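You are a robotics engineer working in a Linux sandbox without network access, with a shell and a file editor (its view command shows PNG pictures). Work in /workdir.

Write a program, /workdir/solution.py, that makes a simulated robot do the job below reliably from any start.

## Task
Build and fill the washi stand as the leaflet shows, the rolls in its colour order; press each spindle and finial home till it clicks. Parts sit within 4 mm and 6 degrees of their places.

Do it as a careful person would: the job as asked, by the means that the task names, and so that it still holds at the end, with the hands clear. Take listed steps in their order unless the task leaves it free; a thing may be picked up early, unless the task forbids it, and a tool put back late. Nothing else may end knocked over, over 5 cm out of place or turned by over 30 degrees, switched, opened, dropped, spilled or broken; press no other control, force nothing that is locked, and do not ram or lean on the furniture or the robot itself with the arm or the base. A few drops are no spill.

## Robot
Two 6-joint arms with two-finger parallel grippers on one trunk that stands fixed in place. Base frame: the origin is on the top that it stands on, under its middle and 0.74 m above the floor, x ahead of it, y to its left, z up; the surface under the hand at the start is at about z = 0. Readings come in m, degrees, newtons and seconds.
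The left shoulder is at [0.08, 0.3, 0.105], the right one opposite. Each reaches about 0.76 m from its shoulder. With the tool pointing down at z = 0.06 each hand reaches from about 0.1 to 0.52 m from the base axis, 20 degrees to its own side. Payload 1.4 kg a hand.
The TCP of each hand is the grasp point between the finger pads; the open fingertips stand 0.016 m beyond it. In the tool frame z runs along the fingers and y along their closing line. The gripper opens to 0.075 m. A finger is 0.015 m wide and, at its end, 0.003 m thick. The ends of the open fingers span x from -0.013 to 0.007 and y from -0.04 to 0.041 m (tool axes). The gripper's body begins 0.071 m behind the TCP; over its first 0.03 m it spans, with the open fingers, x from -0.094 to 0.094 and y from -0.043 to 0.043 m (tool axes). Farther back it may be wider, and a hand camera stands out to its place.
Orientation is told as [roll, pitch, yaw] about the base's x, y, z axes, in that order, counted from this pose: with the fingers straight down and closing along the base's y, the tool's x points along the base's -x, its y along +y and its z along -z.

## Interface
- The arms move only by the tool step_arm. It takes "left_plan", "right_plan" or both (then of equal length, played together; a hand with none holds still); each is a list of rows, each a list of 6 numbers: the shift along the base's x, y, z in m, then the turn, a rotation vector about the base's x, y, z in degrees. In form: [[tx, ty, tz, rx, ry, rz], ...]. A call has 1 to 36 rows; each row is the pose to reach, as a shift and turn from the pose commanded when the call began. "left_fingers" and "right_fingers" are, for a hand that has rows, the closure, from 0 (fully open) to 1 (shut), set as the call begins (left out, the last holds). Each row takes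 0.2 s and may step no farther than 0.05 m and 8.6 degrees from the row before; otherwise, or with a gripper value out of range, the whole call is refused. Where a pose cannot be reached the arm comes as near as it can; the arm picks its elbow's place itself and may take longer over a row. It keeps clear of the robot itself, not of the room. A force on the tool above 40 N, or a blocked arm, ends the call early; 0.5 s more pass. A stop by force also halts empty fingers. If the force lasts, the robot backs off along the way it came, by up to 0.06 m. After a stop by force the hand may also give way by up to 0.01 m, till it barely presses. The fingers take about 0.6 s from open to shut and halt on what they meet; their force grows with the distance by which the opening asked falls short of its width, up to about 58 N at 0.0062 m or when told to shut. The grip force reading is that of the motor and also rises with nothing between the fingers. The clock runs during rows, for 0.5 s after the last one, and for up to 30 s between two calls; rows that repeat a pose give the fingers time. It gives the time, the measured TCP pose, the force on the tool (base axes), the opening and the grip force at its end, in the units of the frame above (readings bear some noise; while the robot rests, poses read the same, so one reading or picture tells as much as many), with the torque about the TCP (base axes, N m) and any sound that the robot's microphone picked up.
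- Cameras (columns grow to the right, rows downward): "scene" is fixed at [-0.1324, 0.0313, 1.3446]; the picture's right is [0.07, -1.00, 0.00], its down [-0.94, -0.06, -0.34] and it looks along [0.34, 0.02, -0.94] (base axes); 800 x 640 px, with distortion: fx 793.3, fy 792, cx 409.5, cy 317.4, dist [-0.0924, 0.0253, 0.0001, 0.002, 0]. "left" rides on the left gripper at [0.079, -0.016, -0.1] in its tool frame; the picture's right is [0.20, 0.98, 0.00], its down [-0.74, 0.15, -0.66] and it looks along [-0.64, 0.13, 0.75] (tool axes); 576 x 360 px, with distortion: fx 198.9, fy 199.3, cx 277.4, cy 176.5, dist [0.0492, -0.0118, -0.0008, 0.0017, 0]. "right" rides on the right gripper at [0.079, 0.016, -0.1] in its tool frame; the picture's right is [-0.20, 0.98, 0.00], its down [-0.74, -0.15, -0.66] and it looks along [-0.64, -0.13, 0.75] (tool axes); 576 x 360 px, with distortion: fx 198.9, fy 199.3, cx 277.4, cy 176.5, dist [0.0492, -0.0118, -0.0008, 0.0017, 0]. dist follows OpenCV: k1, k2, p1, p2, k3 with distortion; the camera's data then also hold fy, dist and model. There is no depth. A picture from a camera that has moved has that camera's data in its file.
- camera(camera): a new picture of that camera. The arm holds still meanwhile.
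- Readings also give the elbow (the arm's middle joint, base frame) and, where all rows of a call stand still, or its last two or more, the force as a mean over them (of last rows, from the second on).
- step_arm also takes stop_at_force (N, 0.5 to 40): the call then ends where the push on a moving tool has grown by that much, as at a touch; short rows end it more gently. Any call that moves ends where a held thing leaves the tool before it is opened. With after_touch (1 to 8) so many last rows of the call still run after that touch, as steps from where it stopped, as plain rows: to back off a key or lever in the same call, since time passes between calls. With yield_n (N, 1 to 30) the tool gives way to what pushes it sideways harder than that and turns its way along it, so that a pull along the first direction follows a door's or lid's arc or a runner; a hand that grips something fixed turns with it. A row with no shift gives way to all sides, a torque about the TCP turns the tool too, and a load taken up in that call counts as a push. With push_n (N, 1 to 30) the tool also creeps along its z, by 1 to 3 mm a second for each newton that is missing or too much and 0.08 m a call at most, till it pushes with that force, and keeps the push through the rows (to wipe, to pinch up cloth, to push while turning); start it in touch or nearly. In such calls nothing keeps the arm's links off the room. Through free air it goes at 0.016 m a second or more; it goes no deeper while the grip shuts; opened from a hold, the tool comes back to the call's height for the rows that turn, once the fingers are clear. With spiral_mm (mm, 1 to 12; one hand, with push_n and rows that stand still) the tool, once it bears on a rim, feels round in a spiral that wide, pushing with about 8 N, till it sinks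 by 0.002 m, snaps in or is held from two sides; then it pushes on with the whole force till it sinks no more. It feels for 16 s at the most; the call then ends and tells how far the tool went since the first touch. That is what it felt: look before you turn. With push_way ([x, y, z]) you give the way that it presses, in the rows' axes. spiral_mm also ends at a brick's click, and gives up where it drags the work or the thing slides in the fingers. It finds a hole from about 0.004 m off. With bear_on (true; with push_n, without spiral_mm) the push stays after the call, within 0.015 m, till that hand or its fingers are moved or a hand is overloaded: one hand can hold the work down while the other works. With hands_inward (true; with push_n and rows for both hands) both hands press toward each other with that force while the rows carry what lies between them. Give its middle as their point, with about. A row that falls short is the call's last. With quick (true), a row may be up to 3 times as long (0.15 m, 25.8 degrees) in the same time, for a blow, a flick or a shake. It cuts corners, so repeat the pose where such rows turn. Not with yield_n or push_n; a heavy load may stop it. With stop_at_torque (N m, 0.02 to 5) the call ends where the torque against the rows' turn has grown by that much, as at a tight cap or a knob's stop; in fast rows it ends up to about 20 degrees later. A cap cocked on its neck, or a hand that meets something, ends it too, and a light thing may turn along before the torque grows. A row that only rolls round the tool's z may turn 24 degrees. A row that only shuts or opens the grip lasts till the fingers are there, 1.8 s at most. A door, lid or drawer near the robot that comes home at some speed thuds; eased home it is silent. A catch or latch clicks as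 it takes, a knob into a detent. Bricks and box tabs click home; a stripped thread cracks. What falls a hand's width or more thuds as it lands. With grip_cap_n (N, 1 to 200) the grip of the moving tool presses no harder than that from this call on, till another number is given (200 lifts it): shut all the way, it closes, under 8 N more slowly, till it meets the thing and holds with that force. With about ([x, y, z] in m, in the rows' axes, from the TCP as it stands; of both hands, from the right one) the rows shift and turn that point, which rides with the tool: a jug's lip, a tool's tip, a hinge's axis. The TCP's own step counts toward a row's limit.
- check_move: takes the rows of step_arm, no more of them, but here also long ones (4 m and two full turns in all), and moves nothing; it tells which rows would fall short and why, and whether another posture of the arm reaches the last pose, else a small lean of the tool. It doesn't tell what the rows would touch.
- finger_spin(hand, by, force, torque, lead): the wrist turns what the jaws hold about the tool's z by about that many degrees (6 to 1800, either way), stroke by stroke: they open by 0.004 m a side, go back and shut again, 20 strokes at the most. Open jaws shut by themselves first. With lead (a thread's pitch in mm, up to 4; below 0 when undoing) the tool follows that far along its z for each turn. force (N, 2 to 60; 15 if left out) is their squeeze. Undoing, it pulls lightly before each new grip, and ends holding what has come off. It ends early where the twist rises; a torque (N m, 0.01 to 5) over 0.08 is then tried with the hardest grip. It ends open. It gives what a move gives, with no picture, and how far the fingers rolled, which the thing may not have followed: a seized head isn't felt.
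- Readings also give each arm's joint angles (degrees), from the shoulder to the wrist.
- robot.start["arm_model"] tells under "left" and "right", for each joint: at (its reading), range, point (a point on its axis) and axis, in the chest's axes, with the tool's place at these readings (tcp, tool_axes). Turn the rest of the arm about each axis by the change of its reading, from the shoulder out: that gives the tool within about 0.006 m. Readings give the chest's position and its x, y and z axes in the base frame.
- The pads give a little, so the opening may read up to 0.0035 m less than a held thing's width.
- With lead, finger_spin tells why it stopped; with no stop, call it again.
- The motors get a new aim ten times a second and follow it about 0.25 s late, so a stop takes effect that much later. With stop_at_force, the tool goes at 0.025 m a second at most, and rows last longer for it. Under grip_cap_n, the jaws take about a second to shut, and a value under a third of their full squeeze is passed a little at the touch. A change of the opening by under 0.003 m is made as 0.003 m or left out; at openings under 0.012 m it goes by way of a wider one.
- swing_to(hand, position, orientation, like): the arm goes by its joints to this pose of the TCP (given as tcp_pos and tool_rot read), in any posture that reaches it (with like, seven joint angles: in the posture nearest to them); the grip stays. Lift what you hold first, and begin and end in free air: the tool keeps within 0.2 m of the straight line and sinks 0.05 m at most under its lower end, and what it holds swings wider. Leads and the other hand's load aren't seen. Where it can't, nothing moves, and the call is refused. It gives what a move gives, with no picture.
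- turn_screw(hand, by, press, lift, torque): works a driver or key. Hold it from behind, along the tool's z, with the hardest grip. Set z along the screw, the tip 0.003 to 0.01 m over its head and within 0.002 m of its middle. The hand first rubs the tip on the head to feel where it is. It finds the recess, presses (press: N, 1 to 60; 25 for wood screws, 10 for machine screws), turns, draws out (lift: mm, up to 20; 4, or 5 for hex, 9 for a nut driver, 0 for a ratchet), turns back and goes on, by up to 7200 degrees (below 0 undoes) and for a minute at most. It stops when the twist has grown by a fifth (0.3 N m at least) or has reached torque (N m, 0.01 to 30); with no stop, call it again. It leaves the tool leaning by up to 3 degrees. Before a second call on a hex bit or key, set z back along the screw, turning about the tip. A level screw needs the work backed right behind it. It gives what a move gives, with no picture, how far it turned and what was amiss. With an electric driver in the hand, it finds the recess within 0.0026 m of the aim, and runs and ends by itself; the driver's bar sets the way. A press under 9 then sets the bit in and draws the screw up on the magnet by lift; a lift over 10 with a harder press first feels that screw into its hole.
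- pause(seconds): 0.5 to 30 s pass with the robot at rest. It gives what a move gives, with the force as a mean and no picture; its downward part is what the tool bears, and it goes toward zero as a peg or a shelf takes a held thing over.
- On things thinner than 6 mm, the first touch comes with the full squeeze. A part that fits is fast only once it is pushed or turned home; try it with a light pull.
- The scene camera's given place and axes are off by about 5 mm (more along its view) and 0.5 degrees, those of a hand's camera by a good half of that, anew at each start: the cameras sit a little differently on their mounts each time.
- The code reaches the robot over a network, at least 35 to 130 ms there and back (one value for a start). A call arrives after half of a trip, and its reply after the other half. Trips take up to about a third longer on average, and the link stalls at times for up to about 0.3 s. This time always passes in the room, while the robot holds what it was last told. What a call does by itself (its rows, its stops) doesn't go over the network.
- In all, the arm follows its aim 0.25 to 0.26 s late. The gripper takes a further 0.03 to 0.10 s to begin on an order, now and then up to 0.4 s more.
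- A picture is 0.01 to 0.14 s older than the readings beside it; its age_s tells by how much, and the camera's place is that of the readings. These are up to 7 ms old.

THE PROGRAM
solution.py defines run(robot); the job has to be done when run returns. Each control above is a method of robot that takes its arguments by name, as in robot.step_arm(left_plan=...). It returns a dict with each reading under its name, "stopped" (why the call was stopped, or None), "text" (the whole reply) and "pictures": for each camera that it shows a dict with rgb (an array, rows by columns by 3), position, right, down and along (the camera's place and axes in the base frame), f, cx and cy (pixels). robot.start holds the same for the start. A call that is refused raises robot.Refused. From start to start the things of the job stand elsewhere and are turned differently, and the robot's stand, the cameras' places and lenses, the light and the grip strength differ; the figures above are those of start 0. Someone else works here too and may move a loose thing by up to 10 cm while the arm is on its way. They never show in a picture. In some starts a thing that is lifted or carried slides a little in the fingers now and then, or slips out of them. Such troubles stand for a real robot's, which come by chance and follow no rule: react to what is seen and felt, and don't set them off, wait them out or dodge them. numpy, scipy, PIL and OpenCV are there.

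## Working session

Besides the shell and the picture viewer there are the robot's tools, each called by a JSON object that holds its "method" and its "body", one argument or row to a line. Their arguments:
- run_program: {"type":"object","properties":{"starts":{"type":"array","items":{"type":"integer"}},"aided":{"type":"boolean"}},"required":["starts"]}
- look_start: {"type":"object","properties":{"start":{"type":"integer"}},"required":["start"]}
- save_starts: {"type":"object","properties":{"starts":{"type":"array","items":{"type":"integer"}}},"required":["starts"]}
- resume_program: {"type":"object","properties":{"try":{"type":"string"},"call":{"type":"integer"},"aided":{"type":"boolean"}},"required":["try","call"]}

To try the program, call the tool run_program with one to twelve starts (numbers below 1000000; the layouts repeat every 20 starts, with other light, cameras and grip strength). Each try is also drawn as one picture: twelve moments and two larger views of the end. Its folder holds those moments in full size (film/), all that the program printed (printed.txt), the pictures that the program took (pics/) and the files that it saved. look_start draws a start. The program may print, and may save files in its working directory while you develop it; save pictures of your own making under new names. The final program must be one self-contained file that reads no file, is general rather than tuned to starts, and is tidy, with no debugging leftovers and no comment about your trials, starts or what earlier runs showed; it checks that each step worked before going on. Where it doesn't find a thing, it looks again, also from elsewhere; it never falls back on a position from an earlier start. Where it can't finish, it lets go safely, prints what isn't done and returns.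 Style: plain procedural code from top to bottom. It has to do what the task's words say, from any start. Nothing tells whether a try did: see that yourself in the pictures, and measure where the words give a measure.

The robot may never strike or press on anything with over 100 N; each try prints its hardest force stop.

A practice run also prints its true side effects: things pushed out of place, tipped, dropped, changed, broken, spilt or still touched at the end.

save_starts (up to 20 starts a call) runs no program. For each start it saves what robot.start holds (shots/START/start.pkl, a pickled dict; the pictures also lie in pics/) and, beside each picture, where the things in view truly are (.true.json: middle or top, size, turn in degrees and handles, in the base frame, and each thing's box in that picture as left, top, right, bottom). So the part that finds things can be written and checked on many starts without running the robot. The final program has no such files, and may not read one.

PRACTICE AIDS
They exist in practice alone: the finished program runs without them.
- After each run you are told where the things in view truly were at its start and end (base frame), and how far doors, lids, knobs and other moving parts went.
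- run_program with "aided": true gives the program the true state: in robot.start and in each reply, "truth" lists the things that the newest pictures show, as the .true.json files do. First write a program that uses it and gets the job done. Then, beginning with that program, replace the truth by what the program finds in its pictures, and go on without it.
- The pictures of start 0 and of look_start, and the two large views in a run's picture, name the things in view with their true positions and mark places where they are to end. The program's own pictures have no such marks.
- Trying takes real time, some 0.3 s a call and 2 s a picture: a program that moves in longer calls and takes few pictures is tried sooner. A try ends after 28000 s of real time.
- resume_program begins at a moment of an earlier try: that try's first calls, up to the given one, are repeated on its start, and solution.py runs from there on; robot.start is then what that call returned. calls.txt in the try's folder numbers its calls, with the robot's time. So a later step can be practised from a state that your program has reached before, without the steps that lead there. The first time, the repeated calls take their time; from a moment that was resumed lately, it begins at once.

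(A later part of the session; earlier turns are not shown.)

```bash
cd /workdir && wc -l src/*.py && cat src/10_geometry.py src/20_edges.py
```

```text
  276 src/10_geometry.py
  252 src/20_edges.py
  186 src/30_arms.py
  348 src/35_finding.py
  271 src/40_motion.py
  181 src/50_grips.py
  378 src/60_handling.py
  105 src/70_run.py
 1997 total
"""Build and fill the washi tape stand.

The scene camera finds the board and the loose parts.  Each hand camera is fitted to the
edges of the board and the stand, which also teaches the program how far the arm's readings
are off.  Every part is then looked at, picked, measured in the fingers, steered over its
seat by eye, put on and checked.  Units are metres, radians where not said otherwise;
poses are 4 x 4 matrices.
"""
import cv2
import numpy as np
from scipy.spatial import ConvexHull
from scipy.spatial.transform import Rotation

# ---------------------------------------------------------------- the job and its things

SPINDLES = ['short', 'medium', 'tall']          # from the robot's left to its right
ROLLS = {'short': ['pink', 'red'],              # the leaflet's colour order, bottom first
         'medium': ['orange', 'yellow', 'green'],
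         'tall': ['teal', 'blue', 'purple', 'black', 'white']}
FINIALS = {'short': 'finial 1', 'medium': 'finial 2', 'tall': 'finial 3'}
PARTS = SPINDLES + [colour for size in SPINDLES for colour in ROLLS[size]] + list(FINIALS.values())

MAT_TOP, RACK_TOP, BASE_TOP = 0.007, 0.023, 0.029
BOARD_HALF, RACK_HALF, BASE_HALF = (0.16, 0.34), (0.0225, 0.105), (0.042, 0.12)
MAT_RIM, RACK_AHEAD, BASE_AHEAD, LEAFLET_AHEAD = 0.0047, 0.105, -0.075, 0.172
HOLE_AT = {'short': 0.078, 'medium': 0.0, 'tall': -0.078}
TENON_R = {'short': 0.005, 'medium': 0.0065, 'tall': 0.008}
BODY = {'short': 0.034, 'medium': 0.049, 'tall': 0.079}
TENON, STUD, STUD_R, SPINDLE_R = 0.015, 0.01, 0.005, 0.0127
ROLL_R, ROLL_BORE, ROLL_H = 0.0214, 0.0145, 0.015
FINIAL_R, FINIAL_H = 0.017, 0.023

# Each part is turned about its z axis.  Sections: (from z, to z, radius there, radius there).
SECTIONS = {'roll': [(-ROLL_H / 2, ROLL_H / 2, ROLL_R, ROLL_R)],
            'finial': [(0, 0.016, FINIAL_R, FINIAL_R), (0.016, FINIAL_H, FINIAL_R, 0.008)]}
for size in SPINDLES:
    PROFILE = [(-TENON, TENON_R[size] - 0.0015), (0.0015 - TENON, TENON_R[size]), (0, TENON_R[size]),
               (0, SPINDLE_R), (BODY[size] - 0.003, SPINDLE_R), (BODY[size], SPINDLE_R - 0.003),
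               (BODY[size], STUD_R), (BODY[size] + STUD - 0.001, STUD_R), (BODY[size] + STUD, STUD_R - 0.001)]
    SECTIONS[size] = [(z0, z1, r0, r1) for (z0, r0), (z1, r1) in zip(PROFILE, PROFILE[1:]) if z1 > z0]

# ---------------------------------------------------------------- the robot

SIDE, OTHER = {'left': 1, 'right': -1}, {'left': 'right', 'right': 'left'}
UPPER_ARM, FOREARM, WRIST, HAND, CRANK, ELBOW_BEND = 0.264, 0.2522, 0.0741, 0.1662, 0.044, 0.2403
JOINT_LOW = np.radians([-148, -88, 2, -88, -88, -118])
JOINT_HIGH = np.radians([148, 118, 175, 88, 88, 118])
JOINT_STIFFNESS = np.array([80, 80, 80, 10, 10, 10])        # N m per radian
FULL_OPENING, CAMERA_R = 0.075, 0.022
MAST_TOP = np.array([-0.105, 0, 0.7])
TOOL_DOWN = np.diag([-1.0, 1.0, -1.0])
# A finger's outline as its camera sees it, in the tool frame with y counted from the pad.
FINGER_FRONT = np.array([(6.2, 1.8, 19), (6.2, 7.5, -11.3), (6.2, 24, -50.5)]) / 1000
FINGER_BACK = np.array([(-5, -0.5, 16), (-52, 2.2, -36.5)]) / 1000

UP = np.array([0.0, 0.0, 1.0])


class Failed(Exception):
    """A step did not work; the text says why."""


# ---------------------------------------------------------------- poses

def unit(v):
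    return v / (np.linalg.norm(v, axis=-1, keepdims=True) + 1e-12)


def turn(vector):
    vector = np.array(vector, float)
    return Rotation.from_rotvec(vector.reshape(-1, 3)).as_matrix().reshape(vector.shape + (3,))


def turn_of(matrix):
    return Rotation.from_matrix(matrix[..., :3, :3]).as_rotvec()


def spin(axis, angle):
    return turn(np.multiply.outer(angle, np.eye(3)[axis]))


def frame(position, axes=np.eye(3)):
    position, axes = np.asarray(position, float), np.asarray(axes, float)
    pose = np.zeros(np.broadcast_shapes(position.shape[:-1], axes.shape[:-2]) + (4, 4))
    pose[..., :3, :3], pose[..., :3, 3], pose[..., 3, 3] = axes, position, 1
    return pose


def frame_along(position, axis):
    x = unit(np.cross(axis, [0, 1, 0] if abs(axis[1]) < 0.8 else [1, 0, 0]))
    return frame(position, np.column_stack([x, np.cross(unit(axis), x), unit(axis)]))


def inverse(pose):
    return np.linalg.inv(pose)


def place(pose, points):
    """Points given in a frame (or in a stack of frames), in the world."""
    points = np.asarray(points, float)
    if pose.ndim == 2:
        return points @ pose[:3, :3].T + pose[:3, 3]
    return points @ np.swapaxes(pose[..., :3, :3], -1, -2) + pose[..., None, :3, 3]


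def raised(pose, height):
    return frame(np.multiply.outer(height, UP)) @ pose


def nudge(step, pivot):
    """The motion that turns by step[:3] about the pivot and then shifts by step[3:]."""
    axes = turn(step[:3])
    return frame(pivot - axes @ pivot + step[3:], axes)


def difference(pose, other):
    """The step that nudges the other pose, about its own origin, onto this one."""
    return np.r_[turn_of(pose[:3, :3] @ other[:3, :3].T), pose[:3, 3] - other[:3, 3]]


def apart(pose, other):
    return np.linalg.norm(pose[:3, 3] - other[:3, 3])


def tool_axes(heading, tilt):
    """Fingers down, camera behind them; then tilted so that they point along the heading."""
    return spin(2, heading) @ spin(1, -np.asarray(tilt, float)) @ TOOL_DOWN


# ---------------------------------------------------------------- arm kinematics

def arm_chain(hand, joints):
    """The tool's pose, and the shoulder, elbow and the two wrist points."""
    swing, shoulder, elbow, pitch, yaw, roll = np.moveaxis(joints, -1, 0)
    plane = spin(2, swing)
    points = [np.array([0.06, 0.3 * SIDE[hand], 0.105]) + 0.02 * plane[..., 0]]
    for length, slope in [(UPPER_ARM, shoulder), (FOREARM, shoulder + elbow - ELBOW_BEND),
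                          (WRIST, shoulder + elbow + pitch)]:
        link = plane @ spin(1, slope)
        points.append(points[-1] + length * link[..., 2])
    axes = link @ spin(0, -yaw) @ spin(2, roll)
    tool = frame(points[-1] + HAND * axes[..., 2] + CRANK * axes[..., 0], axes)
    return tool, np.stack(points, -2)


def arm_joints(hand, tool):
    """Joint angles for a tool pose; the elbow comes out straight where it is too far."""
    x, z = tool[..., :3, 0], tool[..., :3, 2]
    wrist = tool[..., :3, 3] - HAND * z - CRANK * x - [0.06, 0.3 * SIDE[hand], 0.105]
    swing = np.arctan2(wrist[..., 1], wrist[..., 0])
    plane = spin(2, swing)
    yaw = np.arcsin(np.clip((z * plane[..., 1]).sum(-1), -1, 1))
    slope = np.arctan2((z * plane[..., 0]).sum(-1), z[..., 2]) % (2 * np.pi)
    out = np.hypot(wrist[..., 0], wrist[..., 1]) - 0.02 - WRIST * np.sin(slope)
    up = wrist[..., 2] - WRIST * np.cos(slope)
    bend = np.arccos(np.clip((out**2 + up**2 - UPPER_ARM**2 - FOREARM**2)
                             / (2 * UPPER_ARM * FOREARM), -1, 1))
    shoulder = np.arctan2(out, up) - np.arctan2(FOREARM * np.sin(bend),
                                                UPPER_ARM + FOREARM * np.cos(bend))
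    unrolled = (plane @ spin(1, slope))[..., 0]
    roll = np.arctan2((x * np.cross(z, unrolled)).sum(-1), (x * unrolled).sum(-1))
    elbow = bend + ELBOW_BEND
    return np.stack([swing, shoulder, elbow, slope - shoulder - elbow, yaw, roll], -1)


def joint_torques(hand, tool, point):
    """What each joint has to bring up for the tool to press down with 1 N at a point that it carries."""
    joints, local = arm_joints(hand, tool), inverse(tool) @ np.r_[point, 1]
    heights = [(arm_chain(hand, joints + 1e-5 * row)[0][..., 2, :] * local).sum(-1) for row in np.eye(6)]
    return (np.stack(heights, -1) - (arm_chain(hand, joints)[0][..., 2, :] * local).sum(-1)[..., None]) / -1e-5


def joint_room(joints):
    """Degrees left to the nearest joint limit or to a nearly straight elbow."""
    room = np.minimum(joints - JOINT_LOW, JOINT_HIGH - joints).min(-1)
    return np.degrees(np.minimum(room, joints[..., 2] - ELBOW_BEND - 0.3))


# ---------------------------------------------------------------- solids
# A solid is ('hull', planes) or ('turned', pose, sections, bore radius).

def hull(points):
    return ('hull', np.unique(ConvexHull(points).equations.round(9), axis=0))


def box(pose, low, high):
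    return hull(place(pose, [(x, y, z) for x in (low[0], high[0]) for y in (low[1], high[1])
                             for z in (low[2], high[2])]))


def slab(pose, half, top):
    return box(pose, (-half[0], -half[1], -0.05), (half[0], half[1], top))


def rod(start, end, radius):
    return ('turned', frame_along(start, end - start), [(0, np.linalg.norm(end - start), radius, radius)], 0)


def kind_of(name):
    return name if name in SPINDLES else 'finial' if name in FINIALS.values() else 'roll'


def width_of(name):
    return 2 * max(section[2] for section in SECTIONS[kind_of(name)])


def part_solids(name, pose):
    return [('turned', pose, SECTIONS[kind_of(name)], ROLL_BORE if kind_of(name) == 'roll' else 0)]


def distance_to(points, solids):
    """For each point, about how far it lies outside the nearest solid."""
    nearest = np.full(points.shape[:-1], 1.0)
    for solid in solids:
        if solid[0] == 'hull':
            nearest = np.minimum(nearest, (points @ solid[1][:, :3].T + solid[1][:, 3]).max(-1))
            continue
        _, pose, sections, _ = solid
        local = (points - pose[:3, 3]) @ pose[:3, :3]
        out = np.hypot(local[..., 0], local[..., 1])
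        for z0, z1, r0, r1 in sections:
            if z1 - z0 > 0.002:
                across, along = out - max(r0, r1), np.abs(local[..., 2] - (z0 + z1) / 2) - (z1 - z0) / 2
                nearest = np.minimum(nearest, np.where((across > 0) & (along > 0), np.hypot(across, along),
                                                       np.maximum(across, along)))
    return nearest


def hidden(points, eye, solids, grow):
    """Which points the solids, grown by so much, hide from the eye."""
    covered = np.zeros(len(points), bool)
    for solid in solids:
        if solid[0] == 'hull':
            outside = points @ solid[1][:, :3].T + solid[1][:, 3] - grow
            rate = (eye - points) @ solid[1][:, :3].T + 1e-12
            enter = np.where(rate < 0, -outside / rate, 0).max(1, initial=0)
            leave = np.where(rate > 0, -outside / rate, 1).min(1, initial=1)
            covered |= enter < leave
            continue
        _, pose, sections, bore = solid
        start, way = (points - pose[:3, 3]) @ pose[:3, :3], (eye - points) @ pose[:3, :3] + 1e-9
        speed = np.hypot(way[:, 0], way[:, 1])
        nearest = -(start[:, :2] * way[:, :2]).sum(1) / speed**2
        miss = np.hypot(*(start + nearest[:, None] * way).T[:2])
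        if not (miss < np.max(sections, 0)[2:].max() + grow).any():
            continue
        # Along each ray: where it enters and leaves a section's slab, and where it cuts deepest.
        z0, z1, r0, r1 = np.array(sections).T[..., None]
        ends = (np.array([z0 - grow * (z0 == z0[0]), z1 + grow * (z1 == z1[-1])]) - start[:, 2]) / way[:, 2]
        enter, leave = np.maximum(ends.min(0), 0), np.minimum(ends.max(0), 1)
        taper = (r1 - r0) / (z1 - z0)
        widening = taper * way[:, 2]
        deepest = nearest + widening * miss / speed / np.sqrt(np.maximum(speed**2 - widening**2, 1e-14))
        along = np.array([enter, leave, np.clip(deepest, enter, leave)])
        out = np.hypot(miss, (along - nearest) * speed)
        within = out[2] < r0 + taper * (start[:, 2] + along[2] * way[:, 2] - z0) + grow
        covered |= ((enter < leave) & within & (out.max(0) > (bore - grow if bore else -1))).any(0)
    return covered


def gripper_pieces(opening):
    """Corners of the convex pieces of fingers and palm, in the tool frame."""
    tip = [(6.5, 0, 19), (6.5, 2.5, 19), (-5, 0, 16), (-5, 2.5, 16)]
    middle = [(6.5, 0, -11), (6.5, 7.5, -11), (-28, 0, -11), (-28, 4, -11)]
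    knee = [(6.5, 0, -51), (6.5, 25, -51), (-64, 0, -51), (-64, 12, -51)]
    root = [(6.5, 0, -70), (6.5, 25, -70), (-94, 0, -66), (-94, 20, -66)]
    pieces = [(np.array(a + b) / 1000 + [0, opening / 2, 0]) * [1, side, 1] for side in (1, -1)
              for a, b in [(tip, middle), (middle, knee), (knee, root)]]
    palm = [(x, y, z) for x in (-94, 6.5) for y in (-47, 47) for z in (-59, -105)]
    return pieces + [np.array(palm) / 1000]


def gripper_solids(tool, opening):
    return [hull(place(tool, piece)) for piece in gripper_pieces(opening)]


# ---------------------------------------------------------------- outlines
# An outline is an array of rows: a point on an edge, the step to the next such point, and
# the way into the wood.  The longer that last is, up to 1, the more the edge is sought as a
# border of wood rather than as any change of colour.

def line(start, end, wood=np.zeros(3)):
    start, end = np.asarray(start, float), np.asarray(end, float)
    count = max(int(np.linalg.norm(end - start) / 0.0015), 2)
    points = start + np.outer((np.arange(count) + 0.5) / count, end - start)
    return np.stack(np.broadcast_arrays(points, (end - start) / count, wood), 1)


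def circle(centre, radius):
    count = max(int(radius * 5000), 16)
    angle = np.arange(count) * 2 * np.pi / count
    out = radius * np.column_stack([np.cos(angle), np.sin(angle), 0 * angle])
    return np.stack([out + centre, np.cross(UP, out) * 2 * np.pi / count, 0 * out], 1)


def rectangle(half, height, wood_inside=0):
    corners = np.array([(1, 1, 1), (-1, 1, 1), (-1, -1, 1), (1, -1, 1)]) * [*half, height]
    return np.vstack([line(a, b, wood_inside * np.cross(UP, unit(b - a)))
                      for a, b in zip(corners, np.roll(corners, -1, 0))])


def carried(pose, outline):
    return outline @ pose[:3, :3].T + np.outer([1, 0, 0], pose[:3, 3])


def part_outline(name, pose, eye, wood=0.0):
    """A part's rims and flanks as seen from the eye or, as a border of wood, its silhouette."""
    eye = place(inverse(pose), eye)
    toward = unit(eye * [1, 1, 0])
    edges, rim = [], None
    for z0, z1, r0, r1 in SECTIONS[kind_of(name)]:
        pieces = [circle(z * UP, r) for z, r in [(z0, r0), (z1, r1)] if (z, r) != rim]
        rim = z1, r1
        graze = (r0 + (r1 - r0) * (eye[2] - z0) / (z1 - z0)) / (np.hypot(*eye[:2]) + 1e-9)
        for side in (1, -1) if abs(graze) < 1 else ():
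            out = graze * toward + side * np.sqrt(1 - graze**2) * np.cross(UP, toward)
            pieces.append(line(r0 * out + z0 * UP, r1 * out + z1 * UP))
        edges.append(np.vstack(pieces))
        edges[-1][:, 2] = wood * unit(UP * (z0 + z1) / 2 - edges[-1][:, 0])
    edges = np.vstack(edges)
    if kind_of(name) == 'roll':
        return carried(pose, np.vstack([edges, circle(UP * np.sign(eye[2]) * ROLL_H / 2, ROLL_BORE)]))
    if not wood:
        return carried(pose, edges)
    behind = edges[:, 0] + 0.1 * unit(edges[:, 0] - eye)
    return carried(pose, edges[~hidden(behind, eye, part_solids(name, np.eye(4)), -0.0003)])


def board_outline(board):
    mat = rectangle(np.subtract(BOARD_HALF, MAT_RIM), MAT_TOP, -1)
    rack = np.vstack([rectangle(RACK_HALF, height, 1) for height in (MAT_TOP + 0.001, RACK_TOP)])
    return carried(board, np.vstack([mat, carried(frame([RACK_AHEAD, 0, 0]), rack)]))


def base_outline(base):
    holes = [circle([0, HOLE_AT[size], BASE_TOP], TENON_R[size] + 0.0002) for size in SPINDLES]
    return carried(base, np.vstack([rectangle(BASE_HALF, BASE_TOP)] + holes))


# ---------------------------------------------------------------- pictures

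def slopes_of(image):
    return cv2.Sobel(image, -1, 1, 0) / 8, cv2.Sobel(image, -1, 0, 1) / 8


def with_wood(view, wood):
    """The view with this map of where the wood is."""
    rise = np.dstack(slopes_of(wood))
    rise /= np.maximum(np.linalg.norm(rise, axis=-1, keepdims=True), 0.04)
    return dict(view, wood=wood, grain=np.dstack([view['grain'][..., :2], rise]))


def make_view(name, picture):
    """A picture with its camera's pose, smoothed colours and the direction of its edges."""
    left, _, right = np.linalg.svd(np.column_stack(
        [picture['right'], picture['down'], picture['along']]))
    image = cv2.GaussianBlur(picture['rgb'].astype(np.float32), (0, 0), 0.6)
    du, dv = slopes_of(image)
    uu, uv, vv = (du * du).sum(-1), (du * dv).sum(-1), (dv * dv).sum(-1)
    level = np.linalg.norm(image, axis=-1) + 60
    weight = np.minimum(np.sqrt(uu + vv) / level / 0.05, 1) / (uu + vv + 1e-6)
    view = {'name': name, 'camera': frame(picture['position'], left @ right), 'image': image,
            'grain': np.dstack([(uu - vv) * weight, 2 * uv * weight]), 'blockers': [],
            'focal': np.array([picture['f'], picture.get('fy', picture['f'])]),
            'centre': np.array([picture['cx'], picture['cy']]),
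            'lens': np.array(picture.get('dist', np.zeros(5)), float)}
    return with_wood(view, image @ np.float32([1, 0.2, -1.2]) / level)


def project(view, points):
    local = (points - view['camera'][:3, 3]) @ view['camera'][:3, :3]
    x, y = np.moveaxis(local[..., :2] / np.maximum(local[..., 2:], 1e-3), -1, 0)
    k1, k2, p1, p2, k3 = view['lens']
    r2 = np.minimum(x * x + y * y, 3.2)
    gain = 1 + k1 * r2 + k2 * r2**2 + k3 * r2**3
    bent = np.stack([x * gain + 2 * p1 * x * y + p2 * (r2 + 2 * x * x),
                     y * gain + 2 * p2 * x * y + p1 * (r2 + 2 * y * y)], -1)
    return bent * view['focal'] + view['centre']


def point_at(view, pixel, height):
    """Where the ray through a pixel meets a level plane."""
    flat = (np.asarray(pixel, float) - view['centre']) / view['focal']
    straight = cv2.undistortPoints(flat.reshape(1, 1, 2), np.eye(3), view['lens']).ravel()
    ray, eye = view['camera'][:3, :3] @ np.r_[straight, 1], view['camera'][:3, 3]
    return eye + ray * (height - eye[2]) / min(ray[2], -1e-3)


def in_picture(view, points):
    pixels, (height, width) = project(view, points), view['image'].shape[:2]
    ahead = (points - view['camera'][:3, 3]) @ view['camera'][:3, 2] > 0.02
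    return ahead & (pixels > 3).all(-1) & (pixels < (width - 4, height - 4)).all(-1)


def sample(image, pixels):
    """The image's values at a table of pixel positions."""
    pixels = pixels.astype(np.float32)
    return cv2.remap(image, pixels[..., 0], pixels[..., 1], cv2.INTER_LINEAR,
                     borderMode=cv2.BORDER_REPLICATE)


def visible_edges(view, outline, solids):
    """The stretches of an outline that can be seen, thinned to a point every few pixels."""
    outline = outline[in_picture(view, outline[:, 0])]
    pixels = project(view, outline[:, 0])
    length = np.linalg.norm(project(view, outline[:, 0] + outline[:, 1]) - pixels, axis=1)
    outline = outline[np.diff(np.floor(np.cumsum(np.minimum(length / 2.5, 1))), prepend=0) > 0]
    eye = view['camera'][:3, 3]
    return outline[~hidden(outline[:, 0], eye, solids, -0.0002)
                   & ~hidden(outline[:, 0], eye, view['blockers'], 0.0015)]


def as_seen(view, edges):
    """Pixels and normals of edge points, and on which side of each the wood is, if any."""
    pixels = project(view, edges[:, 0])
    normals = unit(project(view, edges[:, 0] + 0.1 * edges[:, 1]) - pixels)[:, ::-1] * [-1, 1]
    into_wood = project(view, edges[:, 0] + 0.001 * edges[:, 2]) - pixels
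    return pixels, normals, np.sign((into_wood * normals).sum(1)) * np.linalg.norm(edges[:, 2], axis=1)


def grain_wanted(normals, wood):
    """What the picture's grain should be at edge points."""
    doubled = np.column_stack([normals[:, 0]**2 - normals[:, 1]**2, 2 * normals.prod(1)])
    return np.hstack([doubled * (1 - np.abs(wood))[:, None], normals * wood[:, None]]).astype(np.float32)


def pixel_slopes(view, points, pivot):
    """How the points' pixels follow a nudge about the pivot."""
    motions = [np.cross(axis, points - pivot) for axis in np.eye(3)] + list(np.eye(3))
    return np.stack([project(view, points + 1e-5 * motion) - project(view, points)
                     for motion in motions], -1) / 1e-5


def edge_offsets(view, pixels, normals, wood, reach):
    """How far along each normal the picture has an edge, and how plain that edge is."""
    steps = np.arange(-reach - 1, reach + 1.01, 0.5)
    across = pixels[:, None] + steps[:, None] * normals[:, None]
    along = normals[:, None, ::-1] * [1, -1]
    colours, woods = (sum(sample(view[layer], across + k * along) for k in (-1, 0, 1)) / 3
                      for layer in ('image', 'wood'))
    change = np.linalg.norm(colours[:, 2:] - colours[:, :-2], axis=-1)
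    change /= np.linalg.norm(colours, axis=-1).mean(1, keepdims=True) + 60
    change = (1 - np.abs(wood))[:, None] * change + wood[:, None] * (woods[:, 2:] - woods[:, :-2])
    inner = change[:, 1:-1]
    peaks = (inner >= change[:, :-2]) & (inner >= change[:, 2:])
    merit = peaks * np.minimum(inner, 0.12) * np.exp(-(steps[2:-2] / (0.85 * reach))**2)
    best, rows = merit.argmax(1), np.arange(len(pixels))
    before, top, after = (change[rows, best + k] for k in range(3))
    between = 0.25 * np.clip((before - after) / np.minimum(before - 2 * top + after, -1e-9), -1, 1)
    return steps[best + 2] + between, np.clip((top * peaks.any(1) - 0.015) / 0.04, 0, 1)


def rough_fit(view, edges, pivot, spread):
    """Search the nudges within the spread for the one that lays most edges on the picture's."""
    edges = edges[::len(edges) // 300 + 1]
    pixels, normals, wood = as_seen(view, edges)
    wanted = grain_wanted(normals, wood).ravel() / len(edges)
    slopes = pixel_slopes(view, edges[:, 0], pivot) @ np.linalg.cholesky(spread)
    span = np.sqrt((slopes**2).sum((1, 2)).mean())
    chance = np.random.default_rng(0)
    tries = np.vstack([np.zeros(6), 1.2 * chance.normal(size=(int(min(100 * span**1.5, 8000)), 6))])
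    for stage in range(int(np.clip(span, 4, 9))):
        blur = np.clip(span * 0.25 * 0.7**stage, 0.7, 4)
        grain = cv2.GaussianBlur(view['grain'], (0, 0), blur) * np.hypot(1, 0.6 * blur)
        moved = pixels + (tries @ slopes.reshape(-1, 6).T).reshape(len(tries), -1, 2)
        merit = sample(grain, moved).reshape(len(tries), -1) @ wanted - 0.002 * (tries**2).sum(1)
        best = tries[np.argsort(-merit)[:20]]
        # New tries scatter least in the directions that shift the picture most.
        stiffness = np.einsum('nik,nil->kl', slopes, slopes) / len(edges) / blur**2 + 3 * np.eye(6)
        scatter = chance.multivariate_normal(np.zeros(6), np.linalg.inv(stiffness), 600)
        tries = np.vstack([best, np.repeat(best, 30, 0) + scatter * chance.random((600, 1))])
    return np.linalg.cholesky(spread) @ best[0]


def fit(view, edges_after, pivot, spread):
    """Nudge a model, within a spread (a covariance), till its edges lie on the picture's.

    edges_after(motion) gives the model's visible edges after a motion.  The result has that
    motion, its step, what the picture tells about the step (an information matrix), the
    number of edge points and the share of them that the picture bears out.
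    """
    step, edges = np.zeros(6), edges_after(np.eye(4))
    result = {'motion': np.eye(4), 'step': step, 'told': np.zeros((6, 6)), 'count': 0, 'share': 0, 'merit': 0}
    if len(edges) < 12:
        return result
    step = rough_fit(view, edges, pivot, spread)
    for reach in (2.5, 1.5):
        start = nudge(step, pivot)
        edges = edges_after(start)
        if len(edges) < 12:
            return result
        edges = carried(inverse(start), edges)
        for _ in range(4):
            moved = carried(nudge(step, pivot), edges)
            pixels, normals, wood = as_seen(view, moved)
            offsets, plain = edge_offsets(view, pixels, normals, wood, reach)
            weights = plain / (1 + (offsets / (0.45 * reach))**2)**2
            rows = np.einsum('nik,ni->nk', pixel_slopes(view, moved[:, 0], pivot + step[3:]), normals)
            told = rows.T @ (weights[:, None] * rows)
            step = np.linalg.solve(told + np.linalg.inv(spread),
                                   told @ step + rows.T @ (weights * offsets))
    return {'motion': nudge(step, pivot), 'step': step, 'told': told, 'count': len(edges),
            'share': np.mean((plain > 0.3) & (np.abs(offsets) < 0.8)),
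            'merit': (sample(view['grain'], pixels[None])[0] * grain_wanted(normals, wood)).sum(1).mean()}


def spread_of(degrees, millimetres, axes=np.eye(3)):
    """A covariance of turns and shifts about and along the given axes."""
    spread = np.zeros((6, 6))
    spread[:3, :3] = axes @ np.diag(np.radians(np.broadcast_to(degrees, 3))**2) @ axes.T
    spread[3:, 3:] = axes @ np.diag((np.broadcast_to(millimetres, 3) / 1000)**2) @ axes.T
    return spread


def middle_of(name, pose):
    sections = SECTIONS[kind_of(name)]
    return place(pose, UP * (sections[0][0] + sections[-1][1]) / 2)


def fit_part(view, name, pose, spread, solids, wood=0.0, pivot=None):
    """Fit one part among other solids; the result also has its pose."""
    def edges_after(motion):
        outline = part_outline(name, motion @ pose, view['camera'][:3, 3], wood)
        return visible_edges(view, outline, part_solids(name, motion @ pose) + solids)
    result = fit(view, edges_after, middle_of(name, pose) if pivot is None else pivot, spread)
    return dict(result, pose=result['motion'] @ pose)
```

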